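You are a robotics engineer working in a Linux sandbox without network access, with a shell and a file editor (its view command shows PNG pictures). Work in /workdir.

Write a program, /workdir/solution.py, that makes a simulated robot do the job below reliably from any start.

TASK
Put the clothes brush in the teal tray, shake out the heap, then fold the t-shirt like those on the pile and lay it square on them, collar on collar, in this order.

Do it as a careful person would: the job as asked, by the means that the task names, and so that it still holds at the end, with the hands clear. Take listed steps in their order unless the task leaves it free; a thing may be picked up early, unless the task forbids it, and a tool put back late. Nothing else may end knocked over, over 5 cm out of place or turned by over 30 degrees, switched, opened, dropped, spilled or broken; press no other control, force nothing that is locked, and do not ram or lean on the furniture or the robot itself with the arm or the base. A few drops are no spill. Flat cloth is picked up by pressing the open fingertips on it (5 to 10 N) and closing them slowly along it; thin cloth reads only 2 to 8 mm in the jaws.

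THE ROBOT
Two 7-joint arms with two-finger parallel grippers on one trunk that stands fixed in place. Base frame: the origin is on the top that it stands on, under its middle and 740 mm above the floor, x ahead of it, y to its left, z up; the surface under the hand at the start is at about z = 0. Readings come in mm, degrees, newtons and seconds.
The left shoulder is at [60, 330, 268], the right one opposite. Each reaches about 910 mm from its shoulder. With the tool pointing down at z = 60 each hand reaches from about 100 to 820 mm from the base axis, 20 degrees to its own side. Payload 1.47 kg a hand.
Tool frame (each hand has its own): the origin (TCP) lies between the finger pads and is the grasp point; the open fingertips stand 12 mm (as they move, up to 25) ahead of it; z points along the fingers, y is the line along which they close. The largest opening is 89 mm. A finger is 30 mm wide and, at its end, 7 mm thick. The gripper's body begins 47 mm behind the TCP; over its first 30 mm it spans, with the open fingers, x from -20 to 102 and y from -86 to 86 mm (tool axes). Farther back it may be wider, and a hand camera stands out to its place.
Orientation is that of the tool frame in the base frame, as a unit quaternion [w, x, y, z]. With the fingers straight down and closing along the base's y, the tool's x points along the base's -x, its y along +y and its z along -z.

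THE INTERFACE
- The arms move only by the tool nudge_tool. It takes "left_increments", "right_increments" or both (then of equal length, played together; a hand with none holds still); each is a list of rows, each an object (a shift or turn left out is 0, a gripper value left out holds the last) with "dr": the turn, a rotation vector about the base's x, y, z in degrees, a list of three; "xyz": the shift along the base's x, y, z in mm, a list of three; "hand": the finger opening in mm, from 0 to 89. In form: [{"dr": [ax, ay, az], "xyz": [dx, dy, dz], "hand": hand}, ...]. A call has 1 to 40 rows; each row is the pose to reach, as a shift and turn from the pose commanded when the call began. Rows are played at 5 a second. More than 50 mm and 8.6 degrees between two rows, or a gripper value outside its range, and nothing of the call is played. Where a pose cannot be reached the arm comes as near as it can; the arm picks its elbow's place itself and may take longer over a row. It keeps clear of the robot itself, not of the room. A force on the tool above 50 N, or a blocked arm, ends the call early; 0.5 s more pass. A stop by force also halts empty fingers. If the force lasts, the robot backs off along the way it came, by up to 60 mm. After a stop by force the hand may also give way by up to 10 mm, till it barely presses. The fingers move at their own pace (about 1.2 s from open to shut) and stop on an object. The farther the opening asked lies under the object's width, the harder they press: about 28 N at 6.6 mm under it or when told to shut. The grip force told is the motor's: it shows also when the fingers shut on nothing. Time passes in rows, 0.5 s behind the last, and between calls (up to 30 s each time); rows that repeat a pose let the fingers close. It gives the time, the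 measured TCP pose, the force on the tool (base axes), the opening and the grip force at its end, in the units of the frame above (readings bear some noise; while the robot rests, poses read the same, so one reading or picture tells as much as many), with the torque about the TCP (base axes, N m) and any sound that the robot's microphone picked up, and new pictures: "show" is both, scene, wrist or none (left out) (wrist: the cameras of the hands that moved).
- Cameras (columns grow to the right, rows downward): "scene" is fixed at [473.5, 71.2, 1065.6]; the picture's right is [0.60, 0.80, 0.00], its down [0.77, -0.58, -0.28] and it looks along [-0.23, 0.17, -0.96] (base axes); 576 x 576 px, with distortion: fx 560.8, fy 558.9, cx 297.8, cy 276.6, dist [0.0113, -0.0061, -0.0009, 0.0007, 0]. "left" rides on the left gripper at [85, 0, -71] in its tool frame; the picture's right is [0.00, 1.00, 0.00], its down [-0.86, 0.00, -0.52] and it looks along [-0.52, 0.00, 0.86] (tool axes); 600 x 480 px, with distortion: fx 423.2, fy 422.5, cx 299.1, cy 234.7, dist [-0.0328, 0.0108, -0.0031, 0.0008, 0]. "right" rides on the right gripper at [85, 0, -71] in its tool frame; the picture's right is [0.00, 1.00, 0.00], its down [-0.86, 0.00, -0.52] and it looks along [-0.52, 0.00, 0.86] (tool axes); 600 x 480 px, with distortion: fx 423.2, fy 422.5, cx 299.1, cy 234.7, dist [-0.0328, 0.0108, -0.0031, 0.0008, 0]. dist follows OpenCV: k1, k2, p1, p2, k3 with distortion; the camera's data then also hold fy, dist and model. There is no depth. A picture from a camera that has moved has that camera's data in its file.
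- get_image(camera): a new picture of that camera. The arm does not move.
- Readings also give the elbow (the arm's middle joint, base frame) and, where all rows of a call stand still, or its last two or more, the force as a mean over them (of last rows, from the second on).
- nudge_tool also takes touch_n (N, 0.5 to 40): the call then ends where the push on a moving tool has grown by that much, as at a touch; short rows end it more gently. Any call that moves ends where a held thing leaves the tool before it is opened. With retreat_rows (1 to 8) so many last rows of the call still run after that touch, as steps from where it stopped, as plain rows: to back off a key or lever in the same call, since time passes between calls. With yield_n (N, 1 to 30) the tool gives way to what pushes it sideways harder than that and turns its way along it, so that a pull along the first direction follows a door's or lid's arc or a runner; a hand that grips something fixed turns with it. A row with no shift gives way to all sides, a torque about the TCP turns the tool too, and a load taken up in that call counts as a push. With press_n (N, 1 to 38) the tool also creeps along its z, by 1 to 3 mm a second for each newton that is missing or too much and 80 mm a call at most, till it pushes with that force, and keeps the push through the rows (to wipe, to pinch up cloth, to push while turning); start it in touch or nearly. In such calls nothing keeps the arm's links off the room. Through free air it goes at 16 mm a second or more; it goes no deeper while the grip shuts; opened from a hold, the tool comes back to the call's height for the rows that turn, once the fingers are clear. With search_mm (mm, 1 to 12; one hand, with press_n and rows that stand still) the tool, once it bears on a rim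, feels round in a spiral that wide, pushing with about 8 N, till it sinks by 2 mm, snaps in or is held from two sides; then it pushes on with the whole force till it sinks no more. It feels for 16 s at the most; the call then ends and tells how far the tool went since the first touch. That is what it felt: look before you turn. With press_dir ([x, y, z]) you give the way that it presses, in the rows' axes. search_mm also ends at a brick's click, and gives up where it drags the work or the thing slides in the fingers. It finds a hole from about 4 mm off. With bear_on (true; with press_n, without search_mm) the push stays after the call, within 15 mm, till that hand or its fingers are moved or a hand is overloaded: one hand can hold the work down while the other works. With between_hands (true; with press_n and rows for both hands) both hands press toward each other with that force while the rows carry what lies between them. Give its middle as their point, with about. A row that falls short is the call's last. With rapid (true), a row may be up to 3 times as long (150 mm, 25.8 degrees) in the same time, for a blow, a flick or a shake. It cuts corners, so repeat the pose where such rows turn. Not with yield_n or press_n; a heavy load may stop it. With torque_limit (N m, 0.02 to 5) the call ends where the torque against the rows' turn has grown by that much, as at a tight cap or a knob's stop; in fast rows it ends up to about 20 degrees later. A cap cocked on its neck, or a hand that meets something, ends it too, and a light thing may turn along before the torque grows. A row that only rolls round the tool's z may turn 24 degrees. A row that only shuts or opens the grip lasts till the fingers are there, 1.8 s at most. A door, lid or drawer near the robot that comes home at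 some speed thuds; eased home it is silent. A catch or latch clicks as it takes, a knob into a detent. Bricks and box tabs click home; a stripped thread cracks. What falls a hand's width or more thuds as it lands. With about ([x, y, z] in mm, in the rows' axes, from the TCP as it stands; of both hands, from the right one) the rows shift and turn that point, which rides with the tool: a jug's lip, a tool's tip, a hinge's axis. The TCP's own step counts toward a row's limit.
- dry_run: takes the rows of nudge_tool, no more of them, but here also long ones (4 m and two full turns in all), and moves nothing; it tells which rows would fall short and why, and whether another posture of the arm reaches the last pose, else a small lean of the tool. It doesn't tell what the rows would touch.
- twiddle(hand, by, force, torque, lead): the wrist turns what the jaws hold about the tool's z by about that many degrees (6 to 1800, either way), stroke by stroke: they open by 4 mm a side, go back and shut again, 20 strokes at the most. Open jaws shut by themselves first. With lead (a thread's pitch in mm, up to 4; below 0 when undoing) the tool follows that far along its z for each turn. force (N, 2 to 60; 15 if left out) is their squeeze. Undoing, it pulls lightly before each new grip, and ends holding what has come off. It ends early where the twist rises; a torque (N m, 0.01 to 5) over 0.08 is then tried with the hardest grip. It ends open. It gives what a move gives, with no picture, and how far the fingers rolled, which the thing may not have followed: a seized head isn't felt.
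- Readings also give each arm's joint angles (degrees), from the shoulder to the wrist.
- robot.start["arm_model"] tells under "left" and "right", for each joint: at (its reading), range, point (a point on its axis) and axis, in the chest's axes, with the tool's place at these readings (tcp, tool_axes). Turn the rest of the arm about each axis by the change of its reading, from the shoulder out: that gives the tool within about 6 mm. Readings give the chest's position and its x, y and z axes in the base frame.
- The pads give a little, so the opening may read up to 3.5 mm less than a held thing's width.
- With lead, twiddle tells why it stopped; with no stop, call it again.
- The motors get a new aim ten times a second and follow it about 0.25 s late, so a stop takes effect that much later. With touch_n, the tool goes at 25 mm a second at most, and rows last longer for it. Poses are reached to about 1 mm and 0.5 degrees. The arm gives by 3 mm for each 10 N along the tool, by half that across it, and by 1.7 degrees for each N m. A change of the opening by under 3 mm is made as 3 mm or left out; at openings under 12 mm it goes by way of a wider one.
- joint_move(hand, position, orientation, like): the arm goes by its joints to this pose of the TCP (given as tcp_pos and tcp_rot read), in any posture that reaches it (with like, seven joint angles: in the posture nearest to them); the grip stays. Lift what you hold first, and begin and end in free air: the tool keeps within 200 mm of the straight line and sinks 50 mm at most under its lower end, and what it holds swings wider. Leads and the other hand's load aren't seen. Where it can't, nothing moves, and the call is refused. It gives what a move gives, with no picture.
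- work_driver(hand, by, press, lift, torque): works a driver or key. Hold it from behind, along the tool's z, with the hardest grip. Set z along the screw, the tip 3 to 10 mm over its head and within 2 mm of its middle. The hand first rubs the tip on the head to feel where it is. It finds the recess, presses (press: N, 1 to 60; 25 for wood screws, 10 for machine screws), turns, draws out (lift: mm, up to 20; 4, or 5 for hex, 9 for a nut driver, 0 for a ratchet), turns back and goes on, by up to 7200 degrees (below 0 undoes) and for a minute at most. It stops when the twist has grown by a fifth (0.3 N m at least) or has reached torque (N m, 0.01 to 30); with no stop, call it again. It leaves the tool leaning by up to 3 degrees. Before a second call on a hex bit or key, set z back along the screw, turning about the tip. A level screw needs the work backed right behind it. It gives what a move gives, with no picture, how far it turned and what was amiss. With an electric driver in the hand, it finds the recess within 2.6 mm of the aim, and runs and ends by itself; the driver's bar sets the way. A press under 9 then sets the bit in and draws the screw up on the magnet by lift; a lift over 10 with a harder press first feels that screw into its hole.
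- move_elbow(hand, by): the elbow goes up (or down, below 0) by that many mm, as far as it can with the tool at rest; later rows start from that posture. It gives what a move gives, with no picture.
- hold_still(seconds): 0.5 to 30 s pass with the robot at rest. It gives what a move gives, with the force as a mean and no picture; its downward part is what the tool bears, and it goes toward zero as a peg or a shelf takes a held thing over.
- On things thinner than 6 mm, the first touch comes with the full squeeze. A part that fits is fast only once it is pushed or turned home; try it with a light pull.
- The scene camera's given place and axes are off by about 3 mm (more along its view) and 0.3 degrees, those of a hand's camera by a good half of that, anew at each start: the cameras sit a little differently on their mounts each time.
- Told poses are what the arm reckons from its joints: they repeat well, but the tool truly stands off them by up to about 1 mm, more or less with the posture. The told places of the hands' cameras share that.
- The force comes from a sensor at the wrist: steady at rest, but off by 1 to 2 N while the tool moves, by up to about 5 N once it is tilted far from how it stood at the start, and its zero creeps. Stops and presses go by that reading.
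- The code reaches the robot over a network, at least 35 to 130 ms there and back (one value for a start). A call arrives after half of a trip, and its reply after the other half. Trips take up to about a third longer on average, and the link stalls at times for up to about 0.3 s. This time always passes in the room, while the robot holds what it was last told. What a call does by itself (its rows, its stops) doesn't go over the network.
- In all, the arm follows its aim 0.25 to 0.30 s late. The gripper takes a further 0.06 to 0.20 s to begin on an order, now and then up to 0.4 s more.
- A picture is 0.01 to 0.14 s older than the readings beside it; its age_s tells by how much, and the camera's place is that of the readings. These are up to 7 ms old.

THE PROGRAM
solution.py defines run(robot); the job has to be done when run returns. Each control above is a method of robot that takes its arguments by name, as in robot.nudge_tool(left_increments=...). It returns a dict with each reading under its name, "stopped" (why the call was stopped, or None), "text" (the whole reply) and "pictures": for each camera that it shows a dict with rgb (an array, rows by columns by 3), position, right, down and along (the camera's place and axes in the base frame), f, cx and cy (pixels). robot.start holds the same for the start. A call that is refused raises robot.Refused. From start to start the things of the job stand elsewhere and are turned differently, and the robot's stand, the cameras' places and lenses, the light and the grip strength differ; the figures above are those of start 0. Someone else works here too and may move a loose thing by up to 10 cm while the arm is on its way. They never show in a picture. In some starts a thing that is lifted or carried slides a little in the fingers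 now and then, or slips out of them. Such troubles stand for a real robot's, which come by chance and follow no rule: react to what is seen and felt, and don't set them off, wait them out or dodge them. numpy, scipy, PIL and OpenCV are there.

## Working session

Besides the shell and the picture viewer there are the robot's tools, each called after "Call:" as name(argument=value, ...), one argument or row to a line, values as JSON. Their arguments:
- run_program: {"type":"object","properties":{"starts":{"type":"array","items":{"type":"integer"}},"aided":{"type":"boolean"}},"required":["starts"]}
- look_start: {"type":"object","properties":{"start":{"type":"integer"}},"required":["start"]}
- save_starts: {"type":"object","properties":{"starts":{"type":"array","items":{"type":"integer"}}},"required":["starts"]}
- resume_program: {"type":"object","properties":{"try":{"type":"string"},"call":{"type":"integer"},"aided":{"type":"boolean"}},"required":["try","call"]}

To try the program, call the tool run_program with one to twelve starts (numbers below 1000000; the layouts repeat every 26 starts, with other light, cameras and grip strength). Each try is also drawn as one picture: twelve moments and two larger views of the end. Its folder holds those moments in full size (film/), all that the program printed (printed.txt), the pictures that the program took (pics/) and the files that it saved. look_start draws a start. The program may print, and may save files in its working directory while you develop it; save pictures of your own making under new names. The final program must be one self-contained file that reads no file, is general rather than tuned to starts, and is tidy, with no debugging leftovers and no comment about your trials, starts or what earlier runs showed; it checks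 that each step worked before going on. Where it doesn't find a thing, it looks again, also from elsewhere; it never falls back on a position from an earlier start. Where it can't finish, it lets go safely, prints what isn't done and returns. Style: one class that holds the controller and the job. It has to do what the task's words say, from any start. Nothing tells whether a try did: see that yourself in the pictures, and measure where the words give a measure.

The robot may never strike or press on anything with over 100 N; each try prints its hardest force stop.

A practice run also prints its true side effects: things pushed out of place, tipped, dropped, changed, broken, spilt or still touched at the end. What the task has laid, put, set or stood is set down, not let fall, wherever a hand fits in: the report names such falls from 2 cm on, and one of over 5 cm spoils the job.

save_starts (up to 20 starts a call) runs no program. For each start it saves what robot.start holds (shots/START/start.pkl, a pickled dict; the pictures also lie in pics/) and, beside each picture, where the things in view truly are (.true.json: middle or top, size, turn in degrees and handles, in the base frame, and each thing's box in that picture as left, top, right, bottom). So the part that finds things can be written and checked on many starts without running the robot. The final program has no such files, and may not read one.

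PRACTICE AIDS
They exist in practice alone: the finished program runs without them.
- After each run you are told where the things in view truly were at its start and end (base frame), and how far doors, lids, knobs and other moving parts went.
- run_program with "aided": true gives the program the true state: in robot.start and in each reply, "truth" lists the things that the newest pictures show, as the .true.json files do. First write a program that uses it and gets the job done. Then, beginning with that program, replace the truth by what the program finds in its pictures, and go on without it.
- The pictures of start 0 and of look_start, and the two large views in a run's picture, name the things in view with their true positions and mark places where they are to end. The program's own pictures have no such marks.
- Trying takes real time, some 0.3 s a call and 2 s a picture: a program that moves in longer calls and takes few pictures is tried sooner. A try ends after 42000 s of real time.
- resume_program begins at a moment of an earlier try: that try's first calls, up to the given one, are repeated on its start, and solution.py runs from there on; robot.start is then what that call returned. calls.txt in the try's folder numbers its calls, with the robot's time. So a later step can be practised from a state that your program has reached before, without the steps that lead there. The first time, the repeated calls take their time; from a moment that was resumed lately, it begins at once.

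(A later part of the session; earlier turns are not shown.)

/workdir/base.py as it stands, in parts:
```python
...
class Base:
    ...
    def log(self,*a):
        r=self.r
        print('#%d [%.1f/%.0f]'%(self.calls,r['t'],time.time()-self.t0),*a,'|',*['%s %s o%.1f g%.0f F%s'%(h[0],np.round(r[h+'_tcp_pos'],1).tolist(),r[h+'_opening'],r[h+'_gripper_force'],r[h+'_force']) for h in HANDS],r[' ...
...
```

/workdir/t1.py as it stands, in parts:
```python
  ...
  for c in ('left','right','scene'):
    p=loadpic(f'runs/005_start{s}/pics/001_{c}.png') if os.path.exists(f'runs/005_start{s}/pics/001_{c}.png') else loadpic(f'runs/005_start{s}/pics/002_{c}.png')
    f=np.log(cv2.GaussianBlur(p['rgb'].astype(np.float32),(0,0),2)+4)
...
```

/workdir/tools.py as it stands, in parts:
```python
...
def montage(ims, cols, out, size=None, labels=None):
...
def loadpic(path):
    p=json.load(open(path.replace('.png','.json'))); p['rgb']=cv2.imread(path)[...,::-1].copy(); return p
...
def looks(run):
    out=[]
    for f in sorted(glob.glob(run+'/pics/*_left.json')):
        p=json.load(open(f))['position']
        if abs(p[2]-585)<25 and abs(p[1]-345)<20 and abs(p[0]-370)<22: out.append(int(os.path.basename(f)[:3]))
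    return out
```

View /workdir/tmp/m.png

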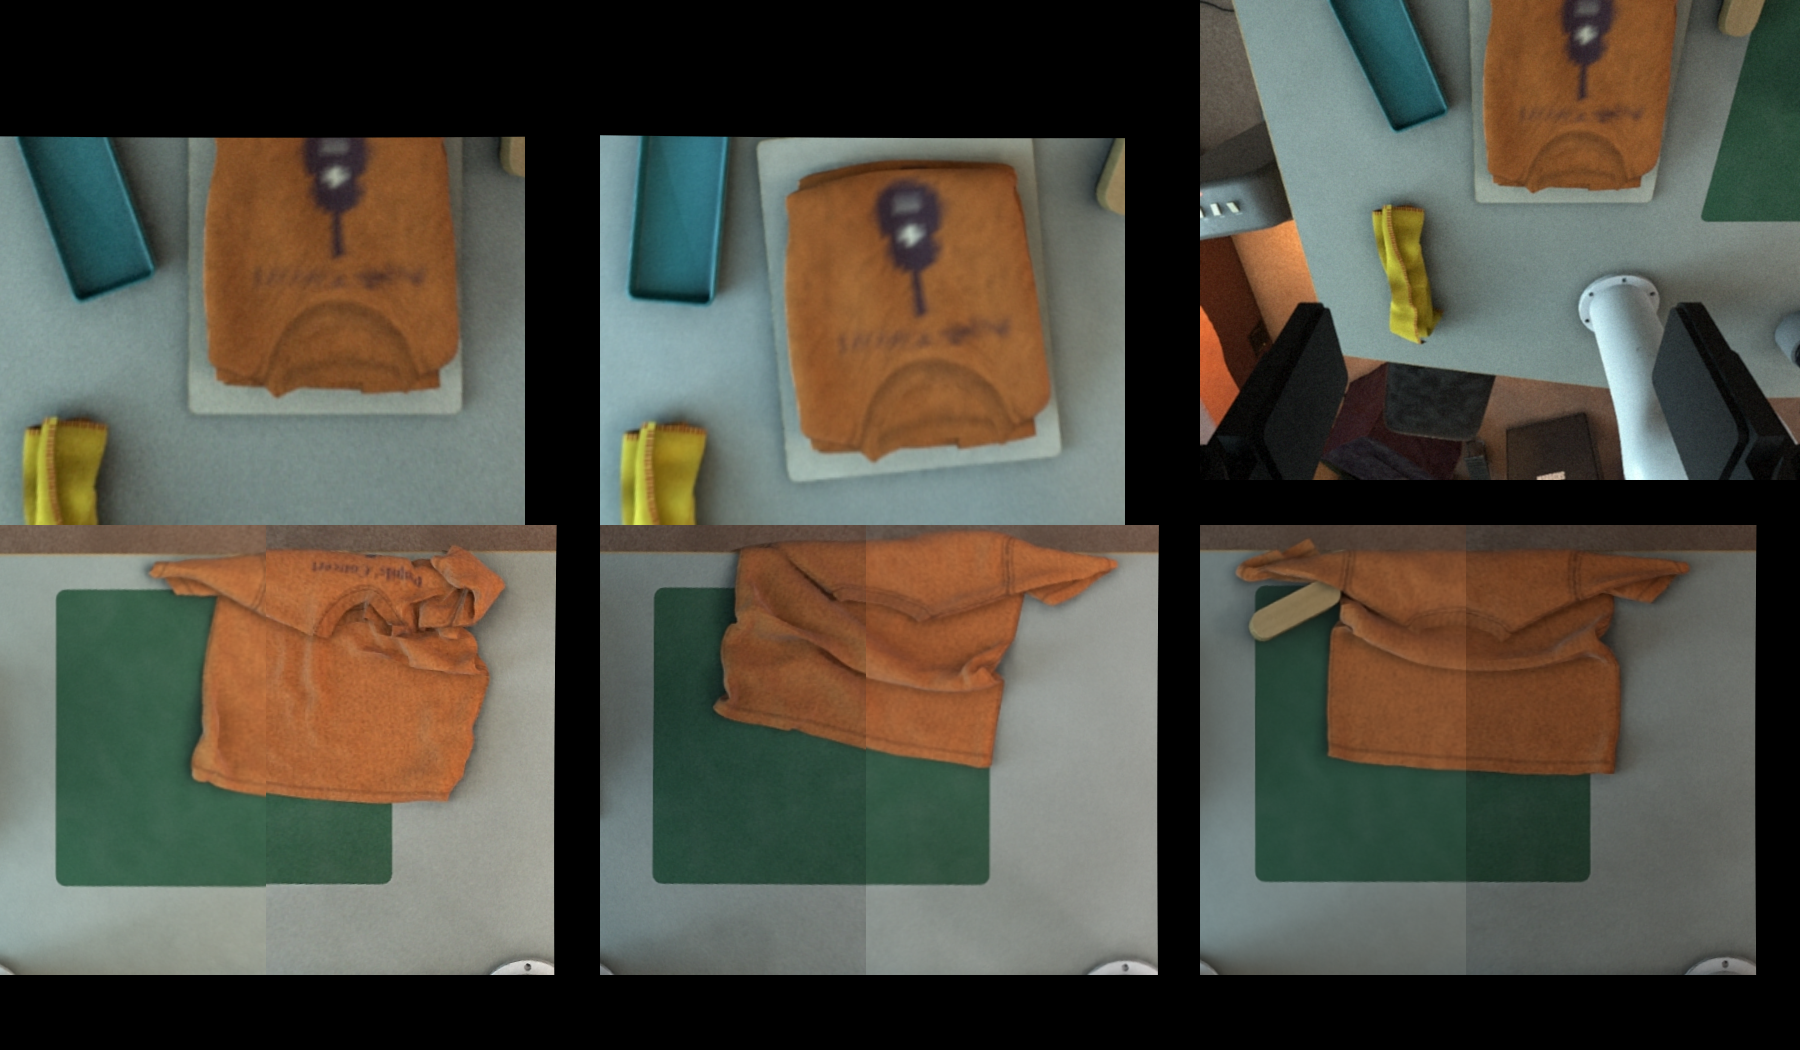

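```bash
cd /workdir && for s in 3 7 1 11 5 9 4; do head -1 runs/005_start$s/log.txt | cut -c1-42; grep -E " (down|closed) " runs/005_start$s/log.txt | sed -E 's/\[[-0-9.]+, [-0-9.]+, ([-0-9.]+)\]/\1/g' | cut -c1-100 | head -6; done; python3 -c "
import pickle
s=pickle.load(open('shots/0/start.pkl','rb')); print(s['arm_model']['left']['range'], s['arm_model']['right']['range']); print(s.keys())"; grep -A14 "^# 10 " runs/005_start7/text.txt | cut -c1-250 | head -24; grep -h -i -E "stop|slip|left the|sound" runs/00*/text.txt | cut -c1-200 | sort | uniq -c | sort -rn | head
```

```text
#0 [0.0/0] across 0 press 1 edge False | l
#9 [38.7/845] down | l 27.2 o45.6 g1 F5.8 r 182.4 o6.8 g11 F-0.6 
#10 [45.0/1096] closed | l 28.7 o2.8 g28 F6.5 r 182.3 o6.8 g11 F-0.9 
#14 [61.2/1588] down | l 213.0 o2.8 g28 F-0.1 r 26.2 o44.8 g0 F4.1 
#15 [64.7/1698] closed | l 213.0 o2.8 g28 F0.0 r 27.0 o3.2 g28 F6.5 
#0 [0.0/0] across 1 press 1 edge False | l
#9 [31.9/614] down | l 29.3 o45.6 g2 F9.6 r 182.4 o4.0 g28 F0.0 
#10 [35.3/801] closed | l 30.7 o1.9 g28 F6.5 r 182.4 o4.0 g28 F0.2 
#14 [48.1/1172] down | l 213.3 o1.9 g28 F-0.3 r 23.8 o44.4 g0 F0.6 
#15 [55.9/1452] closed | l 213.3 o1.9 g27 F-0.4 r 24.5 o5.2 g3 F6.9 
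#24 [77.2/1913] down | l 23.8 o46.4 g0 F6.0 r 25.1 o45.6 g1 F7.1 
#25 [85.4/2172] closed | l 27.0 o4.3 g6 F7.5 r 26.7 o3.6 g28 F6.5 
#0 [0.0/0] across 1 press 1 edge False | l
#9 [32.4/676] down | l 25.4 o45.2 g0 F2.4 r 181.9 o7.6 g27 F-0.2 
#10 [40.0/1017] closed | l 26.3 o5.9 g6 F6.8 r 182.0 o7.6 g27 F-0.2 
#14 [53.9/1478] down | l 212.5 o5.6 g6 F0.0 r 25.9 o45.2 g1 F4.5 
#15 [57.5/1589] closed | l 212.5 o5.6 g6 F-0.1 r 26.5 o3.6 g27 F9.5 
#25 [79.8/2079] down | l 23.8 o45.2 g1 F8.3 r 24.9 o44.6 g2 F9.5 
#26 [88.0/2331] closed | l 25.3 o5.9 g7 F7.7 r 27.2 o5.0 g7 F7.3 
#0 [0.0/0] across 0 press 1 edge False | l
#9 [36.4/862] down | l 26.4 o45.3 g1 F4.3 r 182.5 o6.9 g11 F-0.1 
#10 [44.0/1151] closed | l 27.9 o6.0 g5 F7.1 r 182.5 o6.9 g10 F-0.3 
#14 [59.0/1601] down | l 213.4 o3.3 g28 F-0.6 r 30.5 o46.5 g2 F11.4 
#15 [66.6/1882] closed | l 213.4 o3.3 g28 F-0.7 r 31.4 o6.9 g6 F6.8 
#22 [86.5/2320] down | l 25.8 o45.6 g2 F7.7 r 24.9 o45.6 g2 F8.1 
#23 [94.6/2702] closed | l 28.7 o6.9 g5 F7.0 r 26.9 o6.0 g16 F6.7 
#0 [0.0/0] across 1 press 0 edge False | l
#9 [31.5/592] down | l 26.0 o44.8 g1 F4.1 r 182.1 o8.0 g24 F-0.3 
#10 [37.4/836] closed | l 26.8 o4.4 g4 F4.9 r 182.1 o8.0 g23 F-0.4 
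#14 [50.6/1198] down | l 216.6 o3.2 g28 F-0.2 r 26.9 o45.6 g1 F6.3 
#15 [53.1/1281] closed | l 216.6 o3.2 g28 F-0.1 r 28.5 o7.2 g17 F7.6 
#0 [0.0/0] across 0 press 0 edge False | l
#9 [33.2/725] down | l 29.5 o45.6 g2 F8.0 r 181.7 o5.9 g19 F0.1 
#10 [35.4/843] closed | l 30.8 o5.7 g19 F10.6 r 181.7 o5.9 g20 F-0.2 
#14 [49.7/1311] down | l 217.0 o3.5 g28 F-0.4 r 26.6 o45.1 g0 F5.7 
#15 [51.5/1417] closed | l 217.0 o3.5 g28 F-0.3 r 28.0 o2.7 g28 F7.6 
#0 [0.0/0] across 0 press 0 edge True | l 
#6 [19.7/101] down | l 519.9 o88.9 g0 F0.1 r 27.1 o45.5 g1 F5.6 
#7 [21.6/192] closed | l 519.9 o88.9 g0 F0.1 r 28.4 o3.5 g27 F7.6 
#10 [34.0/614] down | l 25.8 o45.1 g1 F5.6 r 181.5 o3.5 g27 F-0.1 
#11 [35.9/694] closed | l 27.7 o4.0 g27 F7.9 r 181.5 o3.5 g27 F-0.1 
#15 [51.4/1179] down | l 217.2 o3.5 g27 F-0.3 r 28.0 o45.5 g2 F7.6 
#16 [53.3/1250] closed | l 217.1 o3.5 g27 F-0.5 r 28.5 o4.0 g27 F6.0 
[[-175.0, 175.0], [-116.0, 118.0], [-175.0, 175.0], [-3.0, 181.0], [-175.0, 175.0], [-95.0, 178.0], [-175.0, 175.0]] [[-175.0, 175.0], [-116.0, 118.0], [-175.0, 175.0], [-3.0, 181.0], [-175.0, 175.0], [-95.0, 178.0], [-175.0, 175.0]]
dict_keys(['stopped', 'text', 't', 'left_tcp_pos', 'left_tcp_rot', 'left_force', 'left_torque', 'left_opening', 'left_gripper_force', 'left_joint angles', 'left_elbow', 'right_tcp_pos', 'right_tcp_rot', 'right_force', 'right_torque', 'right_opening', 'right_gripper_force', 'right_joint angles', 'right_elbow', 'chest position', 'chest axes', 'pictures', 'arm_model'])
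# 10 nudge_tool 
 t: 35.3
left_tcp_pos: [388.7, -99.4, 30.7]
left_tcp_rot: [0.003, 0.743, 0.67, -0.001]
left_force: [1.6, -0.2, 6.5]
left_mean force: [0.76, 0.19, 7.36]
left_torque: [-0.03, -0.05, 0.01]
left_opening: 1.9
left_gripper_force: 28.0
left_joint angles: [12.1, 39.6, 44.4, 110.0, -38.3, 45.9, 161.9]
left_elbow: [262.9, 249.1, 470.1]
right_tcp_pos: [390.6, -329.7, 182.4]
right_tcp_rot: [0.001, -0.707, 0.707, -0.001]
right_force: [-0.2, 0.2, 0.2]
right_mean force: [-0.26, 0.04, 0.04]
```

```bash
mkdir -p /workdir/src && cd /workdir && cat > src/a_head.py <<'E'
"""Put the brush in its tray, shake out the t-shirt, fold it and lay it on the pile.

Lengths are in mm and angles in degrees, in the base frame. All seeing is done in top views: the
hand cameras' pictures, projected on a level plane and scaled so that the bare table reads white.
"""
import itertools

import cv2
import numpy as np
from scipy.ndimage import map_coordinates
from scipy.spatial.transform import Rotation

HANDS = ("left", "right")
OTHER = {"left": "right", "right": "left"}
SIDE = {"left": 1, "right": -1}
SHOULDER = {"left": np.array([60.0, 330.0, 268.0]), "right": np.array([60.0, -330.0, 268.0])}

CELL = 2.0                          # size of a top view's pixel
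CORNER = np.array([40.0, -440.0])   # place of a top view's first pixel
GRID = np.stack(np.meshgrid(np.arange(40, 680, CELL), np.arange(-440, 820, CELL)), -1)

SHIRT_WIDTH, SHIRT_LENGTH, SHIRT_AREA = 345.0, 465.0, 172000.0


# ---------------------------------------------------------------- geometry

def unit(v):
    return np.asarray(v, float) / max(np.linalg.norm(v), 1e-9)


def left_of(v):
    """The vector turned by a quarter turn, anticlockwise."""
    return np.array([-v[1], v[0]])


def heading(v):
    return np.degrees(np.arctan2(v[1], v[0]))


def fingertip(opening):
    """How far the fingertips stand ahead of the TCP."""
    return np.sqrt(55 ** 2 - ((opening - 18) / 2) ** 2) - 30


def tilt(lean):
    """The turn that swings a downward tool toward the level vector lean, by its length."""
    return Rotation.from_rotvec([lean[1], -lean[0], 0], degrees=True)


def attitude(yaw, lean):
    return tilt(lean) * Rotation.from_euler("yz", [180, yaw], degrees=True)


def bearing(hand, point):
    return heading(np.asarray(point[:2]) - SHOULDER[hand][:2])


def lean_to_reach(hand, point):
    """The least lean with which the hand gets to a point far from or close to its shoulder."""
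    offset = np.asarray(point, float) - SHOULDER[hand]
    radius = np.hypot(*offset[:2])
    if radius < 205:
        return unit(offset[:2]) * (radius - 205) / 4
    angles = np.radians(np.arange(0, 91))
    along = radius * np.sin(angles) - offset[2] * np.cos(angles) - 247
    across = np.abs(radius * np.cos(angles) + offset[2] * np.sin(angles)) - 76
    wrist = np.hypot(along, across)
    return unit(offset[:2]) * (np.argmax(wrist < 615) if wrist.min() < 615 else wrist.argmin())


E
cat > src/b_see.py <<'E'
# ---------------------------------------------------------------- seeing

def project(picture, points):
    """Columns and rows at which the picture shows these points."""
    rays = points - np.asarray(picture["position"], float)
    depth = np.maximum(rays @ np.asarray(picture["along"]), 1e-3)
    x = np.clip(rays @ np.asarray(picture["right"]) / depth, -2, 2)
    y = np.clip(rays @ np.asarray(picture["down"]) / depth, -2, 2)
    k1, k2, p1, p2, k3 = picture.get("dist", [0] * 5)
    r2 = x * x + y * y
    gain = 1 + r2 * (k1 + r2 * (k2 + r2 * k3))
    u = picture["f"] * (x * gain + 2 * p1 * x * y + p2 * (r2 + 2 * x * x)) + picture["cx"]
    v = picture.get("fy", picture["f"]) * (y * gain + p1 * (r2 + 2 * y * y) + 2 * p2 * x * y)
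    return np.where(r2 < 2, u, -1), v + picture["cy"]


def top_view(pictures, height):
    """Log colours of the plane at this height, relative to the table; NaN where it is unseen."""
    points = np.dstack([GRID, np.full(GRID.shape[:2], height)])
    view = np.full(points.shape, np.nan, np.float32)
    nearest = np.full(GRID.shape[:2], np.inf)
    for picture in pictures:
        rows, columns = picture["rgb"].shape[:2]
        u, v = project(picture, points)
        seen = (u > 1) & (u < columns - 2) & (v > 1) & (v < 0.6 * rows)   # the fingers are lower
        colours = np.log(4 + cv2.remap(np.asarray(picture["rgb"], np.float32), u.astype(np.float32),
                                       v.astype(np.float32), cv2.INTER_LINEAR))
        red, yellow = hues(colours)
        table = seen & (GRID[..., 0] < 590) & (abs(red + 0.05) < 0.14) & (abs(yellow - 0.08) < 0.18)
        colours -= np.median(colours[table], 0) if table.sum() > 200 else (4.55, 4.6, 4.53)
        distance = np.linalg.norm(GRID - picture["position"][:2], axis=-1)
        better = seen & (distance < nearest)
        view[better], nearest[better] = colours[better], distance[better]
    return view


def hues(view):
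    """How much redder than green, and how much greener than blue, each pixel is."""
    smooth = cv2.GaussianBlur(view, (3, 3), 0)
    return smooth[..., 0] - smooth[..., 1], smooth[..., 1] - smooth[..., 2]


def morph(mask, operation, size):
    kernel = cv2.getStructuringElement(cv2.MORPH_ELLIPSE, (int(size / CELL) | 1,) * 2)
    return cv2.morphologyEx(mask.astype(np.uint8), operation, kernel) > 0


def blobs(mask):
    """The mask's connected parts with their holes filled, the largest first."""
    contours = cv2.findContours(mask.astype(np.uint8), cv2.RETR_EXTERNAL, cv2.CHAIN_APPROX_NONE)[0]
    return [cv2.drawContours(np.zeros(mask.shape, np.uint8), [c], 0, 1, -1) > 0
            for c in sorted(contours, key=cv2.contourArea, reverse=True)[:6]]


def print_mask(view):
    red, yellow = hues(view)
    return morph((red > 0.1) & (yellow < -0.15), cv2.MORPH_OPEN, 6)


def cloth_mask(view):
    red, yellow = hues(view)
    orange = morph((red > 0.3) & (red + yellow > 0.68), cv2.MORPH_OPEN, 6)
    printed = morph(print_mask(view), cv2.MORPH_DILATE, 6) & morph(orange, cv2.MORPH_DILATE, 80)
    return morph(orange | printed, cv2.MORPH_CLOSE, 6)


def brush_mask(view):
    red, yellow = hues(view)
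    wood = (red > 0.08) & (red < 0.38) & (yellow > 0.16) & (yellow < 0.55)
    return morph(wood & (GRID[..., 0] < 640), cv2.MORPH_OPEN, 14)


def tray_mask(view):
    red, yellow = hues(view)
    return morph((red < -0.35) & (yellow < 0.04), cv2.MORPH_OPEN, 6)


def sample(image, points):
    """The image's values at these places of the plane."""
    cells = (np.asarray(points) - CORNER) / CELL
    return map_coordinates(image.astype(np.float32), [cells[..., 1], cells[..., 0]], order=1)


def rectangle(mask):
    """The smallest rectangle round a mask: middle, long axis, length and width."""
    box = cv2.boxPoints(cv2.minAreaRect(GRID[mask].astype(np.float32))).astype(float)
    short, long = sorted((box[1] - box[0], box[2] - box[1]), key=np.linalg.norm)
    return {"middle": box.mean(0), "axis": unit(long), "length": np.linalg.norm(long) + CELL,
            "width": np.linalg.norm(short) + CELL}


def find_rectangle(mask, lengths, widths):
    """The largest well filled part of the mask with a length and a width in these ranges."""
    for blob in blobs(mask):
        box = rectangle(blob)
        if (lengths[0] < box["length"] < lengths[1] and widths[0] < box["width"] < widths[1]
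                and blob.sum() * CELL ** 2 > 0.7 * box["length"] * box["width"]):
            return box
    return None


def outline(mask):
    """The mask's edge, anticlockwise, as points 3 mm apart."""
    contours = cv2.findContours(mask.astype(np.uint8), cv2.RETR_EXTERNAL, cv2.CHAIN_APPROX_NONE)[0]
    contour = max(contours, key=len)
    points = CORNER + CELL * contour[::1 if cv2.contourArea(contour, True) > 0 else -1, 0]
    points = np.mean([np.roll(points, k, 0) for k in (-1, 0, 1)], 0)
    points = np.vstack([points, points[:1]])
    way = np.r_[0, np.cumsum(np.linalg.norm(np.diff(points, axis=0), axis=1))]
    return np.stack([np.interp(np.arange(0, way[-1], 3), way, points[:, k]) for k in (0, 1)], 1)


def corners(edge, reach=10):
    """Indices of the outline's outward corners, and by how much it turns at each point."""
    before, after = edge - np.roll(edge, reach, 0), np.roll(edge, -reach, 0) - edge
    turn = np.degrees(np.arctan2(before[:, 0] * after[:, 1] - before[:, 1] * after[:, 0],
                                 (before * after).sum(1)))
    peak = np.max([np.roll(turn, k) for k in range(-reach, reach + 1)], 0)
    return np.flatnonzero((turn > 35) & (turn >= peak)), turn


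def stitching(view, edge):
    """How dark a line runs a finger's width inside this stretch of the outline, as on a hem."""
    inward = left_of(unit(edge[-1] - edge[0]))
    places = edge[len(edge) // 10:-(len(edge) // 10), None] + np.arange(4, 32, 2)[:, None] * inward
    shade = sample(np.nan_to_num(view[..., :2].mean(-1)), places)
    valley = np.minimum(shade[:, :-6], shade[:, 6:]) - shade[:, 3:-3]
    return np.mean([np.median(part, 0).max() for part in np.array_split(valley, 4)])


def stretches(view, mask):
    """Pairs of corners between which the cloth has an outer edge that two hands could hold."""
    edge = outline(mask)
    indices, turn = corners(edge)
    found = []
    for i, j in itertools.permutations(indices, 2):
        part = np.roll(edge, -i, 0)[:(j - i) % len(edge) + 1]
        length = np.linalg.norm(edge[j] - edge[i])
        inward = left_of(unit(edge[j] - edge[i]))
        depth = (part - edge[i]) @ inward
        if length > 170 and depth.min() > -45:
            found.append({"ends": (edge[i], edge[j]), "length": length, "inward": inward,
                          "bulge": -depth.min(), "hollow": depth.max(), "turns": (turn[i], turn[j]),
                          "stitching": stitching(view, part)})
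    return found


def grip_point(mask, point, radius=32):
    """A place just inside the cloth at this point of its edge."""
    return GRID[mask & (np.linalg.norm(GRID - point, axis=-1) < radius)].mean(0)


E
cat > tv.py <<'E'
import sys,glob,json,os,time; sys.path.insert(0,'/workdir')
exec(open('/workdir/src/a_head.py').read()+open('/workdir/src/b_see.py').read())
from tools import montage,loadpic,looks
def show(view,x0=60,x1=660,y0=-420,y1=340,scale=1.0):
    im=np.clip(np.exp(np.nan_to_num(view,nan=-5))*140,0,255).astype(np.uint8)[...,::-1].copy(); return im
def px(p): return tuple(int(round(v)) for v in (np.asarray(p)-CORNER)/CELL)
def crop(im,x0=60,x1=660,y0=-420,y1=340):
    a,b=px((x0,y0)),px((x1,y1)); return np.ascontiguousarray(im[a[1]:b[1],a[0]:b[0]].transpose(1,0,2)[::-1,::-1])
E
cat > t2.py <<'E'
from tv import *
ims=[];lab=[]
for s in [0,2,3,7,1,11,5,9,4,6,10]:
    run=f'runs/005_start{s}'
    for k in looks(run)[1:]:
        t=time.time(); v=top_view([loadpic(f'{run}/pics/{k:03d}_{c}.png') for c in HANDS],5); m=blobs(cloth_mask(v)&(GRID[...,1]<305))[0]; S=stretches(v,m); t=time.time()-t
        im=show(v); e=outline(m)
        for p in e[::2]: im[px(p)[::-1]]=(255,255,0)
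        im[print_mask(v)]=(255,0,255)
        for i in corners(e)[0]: cv2.circle(im,px(e[i]),3,(0,255,0),1)
        T=[]
        for c in S:
            if c['hollow']<25 and c['bulge']<25 and c['length']>200:
                cv2.line(im,px(c['ends'][0]),px(c['ends'][1]),(255,255,255),1); T.append((np.mean(c['ends'],0),'%d/%d'%(c['length'],1000*c['stitching'])))
        im=crop(im)
        for p,tx in T: cv2.putText(im,tx,(int((340-p[1])/2)-25,int((660-p[0])/2)+8),0,0.42,(0,255,255),1)
        ims.append(im[:250]); lab.append('%d.%d a%.2f'%(s,k,m.sum()*4/SHIRT_AREA))
print(t,len(ims)); montage(ims,5,'tmp/m.png',labels=lab)
E
python3 t2.py
```

```text
0.10669207572937012 25
```

View /workdir/tmp/m.png

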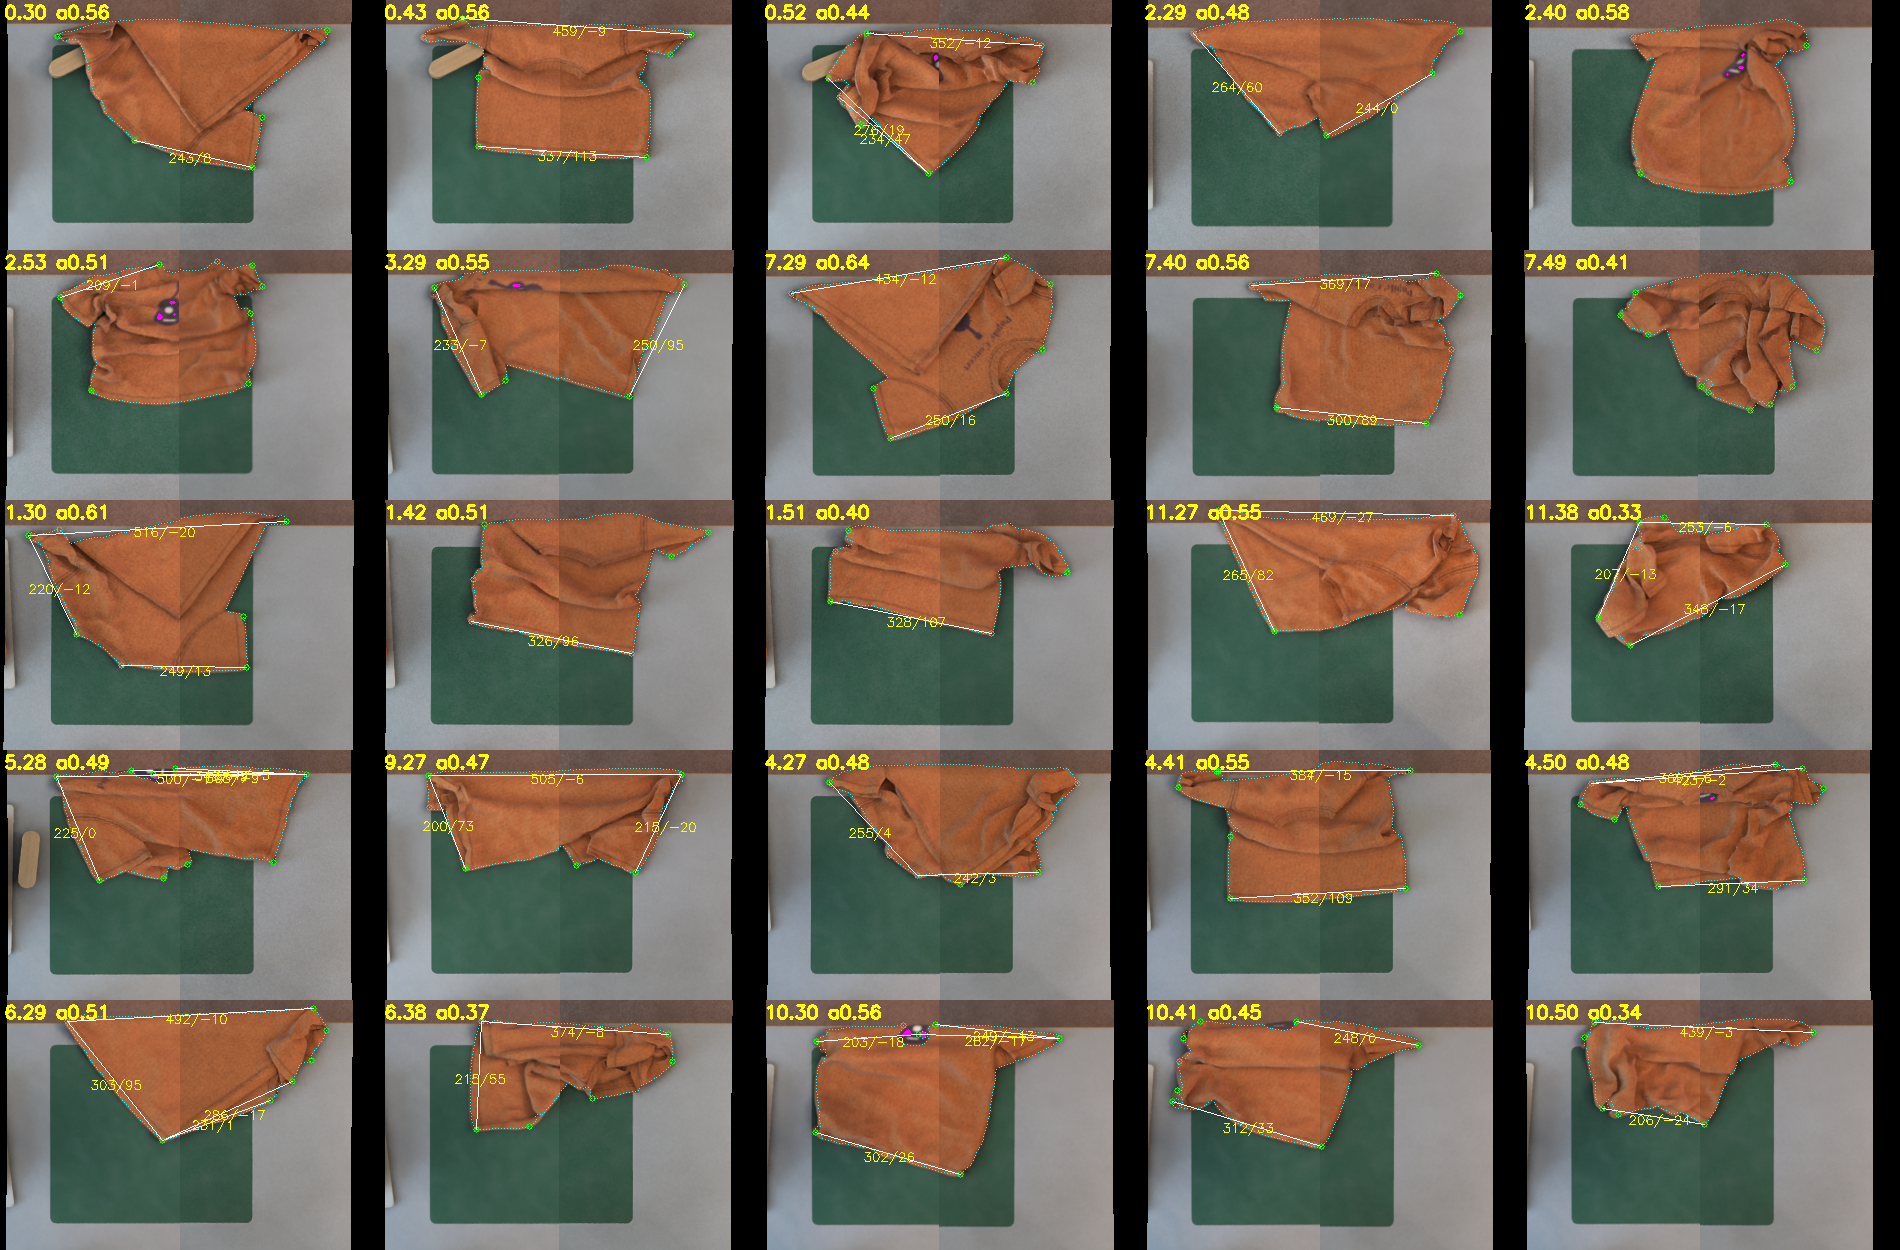

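```bash
cd /workdir && cat > t3.py <<'E'
from tv import *
for s,k in ((7,29),(2,53),(2,40),(3,29),(10,30),(4,50),(0,52),(1,30),(6,29),(9,27)):
    run=f'runs/005_start{s}'; v=top_view([loadpic(f'{run}/pics/{k:03d}_{c}.png') for c in HANDS],5); m=blobs(cloth_mask(v)&(GRID[...,1]<305))[0]; m=morph(m,cv2.MORPH_ERODE,12)
    r,y=hues(v); d=m&(y<0.1)
    print(s,k,'cloth',np.median(r[m]).round(2),np.percentile(y[m],[0.1,1,5,50]).round(2),'n',[int(morph(m&(y<t),cv2.MORPH_OPEN,6).sum()) for t in (-.1,0,.05,.1,.15)],'red',np.percentile(r[d],[10,50,90]).round(2) if d.any() else '', 'lum',np.median(v[d],0).round(2) if d.any() else '')
E_=[]
for s in range(26):
    for c in ('scene','left','right'):
        p=loadpic(f'shots/{s}/pics/000_{c}.png'); T={t['name']:t for t in json.load(open(f'shots/{s}/pics/000_{c}.true.json'))['things'] if 'centre' in t}
        if c=='scene': continue
        b=find_rectangle(brush_mask(top_view([p],28)),(85,135),(22,55)); t=find_rectangle(tray_mask(top_view([p],18)),(135,190),(58,100))
        for n,x in (('clothes brush',b),('teal tray',t)):
            if x: print(s,c,n,(x['middle']-T[n]['centre'][:2]).round(1) if n in T else 'FALSE',round(x['length']),round(x['width']))
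for s in [0,2,3,7,1,11,5,9,4,6,10,13]:
    run=f'runs/005_start{s}'; p=loadpic(f'{run}/pics/002_left.png'); b=find_rectangle(brush_mask(top_view([p],28)),(85,135),(22,55))
    T={t['name']:t for t in json.load(open(f'shots/{s}/pics/000_scene.true.json'))['things'] if 'centre' in t}
    print(s,np.round(p['position']),b and (b['middle'].round(),round(b['length']),round(b['width']),round(heading(b['axis'])%180)),T.get('clothes brush',{}).get('centre'),T.get('clothes brush',{}).get('yaw'))
E
python3 t3.py
```

```text
7 29 cloth 0.55 [-0.12  0.24  0.38  0.49] n [48, 114, 135, 171, 198] red [0.3  0.35 0.43] lum [-0.85 -1.17 -1.07]
2 53 cloth 0.55 [-0.18 -0.11  0.31  0.46] n [205, 383, 490, 536, 560] red [0.14 0.26 0.38] lum [-0.56 -0.85 -0.74]
2 40 cloth 0.55 [-0.16 -0.01  0.33  0.48] n [91, 245, 318, 352, 388] red [0.12 0.25 0.37] lum [-0.62 -0.87 -0.79]
3 29 cloth 0.54 [-0.16  0.05  0.35  0.49] n [63, 151, 197, 249, 283] red [0.22 0.32 0.41] lum [-0.48 -0.77 -0.69]
10 30 cloth 0.57 [0.2  0.28 0.36 0.48] n [0, 0, 0, 0, 0] red [0.28 0.28 0.29] lum [-0.62 -0.9  -0.73]
4 50 cloth 0.56 [-0.15  0.23  0.35  0.49] n [56, 94, 114, 128, 146] red [0.13 0.22 0.35] lum [-0.69 -0.91 -0.79]
0 52 cloth 0.57 [-0.18  0.22  0.35  0.48] n [33, 48, 80, 105, 120] red [0.2  0.31 0.42] lum [-0.88 -1.21 -1.09]
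1 30 cloth 0.55 [0.28 0.35 0.42 0.48] n [0, 0, 0, 0, 0] red  lum 
6 29 cloth 0.54 [0.21 0.33 0.43 0.49] n [0, 0, 0, 0, 0] red  lum 
9 27 cloth 0.55 [0.24 0.34 0.39 0.48] n [0, 0, 0, 0, 0] red  lum 
0 left clothes brush [-0.6  8.7] 122 38
0 left teal tray [ 7.9 -3.4] 150 78
0 right clothes brush [-3.  -6.9] 112 49
1 left clothes brush [-2.8  4.5] 113 44
1 left teal tray [12.2 -6.4] 136 80
1 right clothes brush [-1.1 -1.6] 114 45
2 left clothes brush [-5.3  4.7] 119 47
2 left teal tray [-2.3 -3. ] 162 77
2 right clothes brush [-1.2 -2.1] 116 46
3 left clothes brush [-1.2  1.8] 118 40
3 left teal tray [ 7.1 -3.2] 152 82
3 right clothes brush [-2.3 -4.2] 109 47
4 left teal tray [-1.7 -2.1] 162 78
4 right clothes brush [ 1.4 -7.2] 111 45
5 left clothes brush [-21.3   5. ] 98 44
5 left teal tray [-3.  -1.4] 162 83
5 right clothes brush [-3.  -2.4] 112 48
6 left clothes brush [-7.1  4.7] 120 43
6 right clothes brush [-1.9 -6.3] 118 47
7 left clothes brush [-3.  -1.3] 117 44
7 left teal tray [-1.5 -5.9] 164 80
8 left clothes brush [0. 4.] 114 46
8 left teal tray [-1.1  0. ] 165 80
9 right clothes brush [-0.4 -7.8] 111 50
10 left clothes brush [-2.9  0.8] 116 42
10 right clothes brush [-3.1 -4. ] 114 50
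11 left clothes brush [-0.8  7. ] 111 47
11 left teal tray [0. 0.] 164 80
11 right clothes brush [-3.2 -4.7] 119 39
12 left clothes brush [-3.   4.6] 119 45
12 left teal tray [1. 1.] 162 80
13 left clothes brush [-3.3  3.3] 123 37
13 left teal tray FALSE 162 82
13 right clothes brush [-5. -4.] 117 48
15 left clothes brush [0. 0.] 124 44
15 left teal tray [ 2.9 -4.1] 162 81
15 right clothes brush [ 1. -5.] 118 46
16 left teal tray [-0.4  0. ] 162 80
16 right clothes brush [-1.4 -3.1] 114 46
17 left clothes brush [-1.2  3.8] 115 44
17 left teal tray [-2.  0.] 164 78
17 right clothes brush [ 165. -462.] 88 42
18 left clothes brush [-5.   0.5] 119 44
18 left teal tray [-2.1 -3.3] 164 80
18 right clothes brush [-8.7 -4.6] 110 45
19 left clothes brush [7.4 7.2] 85 52
19 left teal tray [-3.  -1.7] 163 79
19 right clothes brush [-3.8 -3.4] 120 40
20 left clothes brush [1.3 7.3] 119 42
20 left teal tray [-0.2 -0.9] 167 82
20 right clothes brush [ 2.1 -4. ] 100 46
21 left clothes brush [-0.6  0.3] 115 47
21 left teal tray [ 4.2 -0.9] 154 79
21 right clothes brush [-3.4 -3.5] 117 44
22 left teal tray [-0.3 -0.9] 163 79
22 right clothes brush [-1.4 -4. ] 110 47
23 left clothes brush [-2.  4.] 116 45
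23 right clothes brush [-4.2 -7.3] 117 44
24 left clothes brush [-1.9  3. ] 111 45
24 left teal tray [ 0. -1.] 162 82
24 right clothes brush [ 1.9 -6.8] 116 40
25 left clothes brush [1.  2.1] 116 40
25 left teal tray [  7.5 -17.5] 172 77
25 right clothes brush [ 0.9 -6.1] 114 48
0 [569. 226. 220.] (array([488., 250.]), 111, 36, 164) [487.0, 251.0, 15.0] 73.0
2 [596. 253. 220.] (array([515., 259.]), 109, 35, 175) [510.0, 261.0, 15.0] 85.0
3 [558. 225. 220.] (array([478., 253.]), 113, 36, 159) [479.0, 255.0, 15.0] 69.0
7 [568. 283. 220.] (array([485., 289.]), 112, 36, 177) [484.0, 288.0, 15.0] 88.0
1 [528. 239. 220.] (array([444., 248.]), 108, 33, 173) [443.0, 247.0, 15.0] 84.0
11 [536. 298. 221.] (array([464., 255.]), 111, 35, 30) [462.0, 255.0, 15.0] 120.0
5 [617. 242. 221.] (array([533., 250.]), 113, 35, 175) [532.0, 249.0, 15.0] 85.0
9 [580. 220. 220.] (array([502., 254.]), 113, 36, 153) [504.0, 257.0, 15.0] 64.0
4 [542. 272. 220.] (array([461., 253.]), 111, 36, 13) [459.0, 255.0, 15.0] 103.0
6 [616. 251. 219.] (array([532., 260.]), 113, 36, 172) [532.0, 262.0, 15.0] 82.0
10 [548. 242. 220.] (array([465., 249.]), 110, 34, 173) [463.0, 252.0, 15.0] 84.0Traceback (most recent call last):
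  File "/workdir/t3.py", line 15, in <module>
    run=f'runs/005_start{s}'; p=loadpic(f'{run}/pics/002_left.png'); b=find_rectangle(brush_mask(top_view([p],28)),(85,135),(22,55))
                                ~~~~~~~^^^^^^^^^^^^^^^^^^^^^^^^^^^^
  File "/workdir/tools.py", line 37, in loadpic
    p=json.load(open(path.replace('.png','.json'))); p['rgb']=cv2.imread(path)[...,::-1].copy(); return p
                ~~~~^^^^^^^^^^^^^^^^^^^^^^^^^^^^^^
FileNotFoundError: [Errno 2] No such file or directory: 'runs/005_start13/pics/002_left.json'
```

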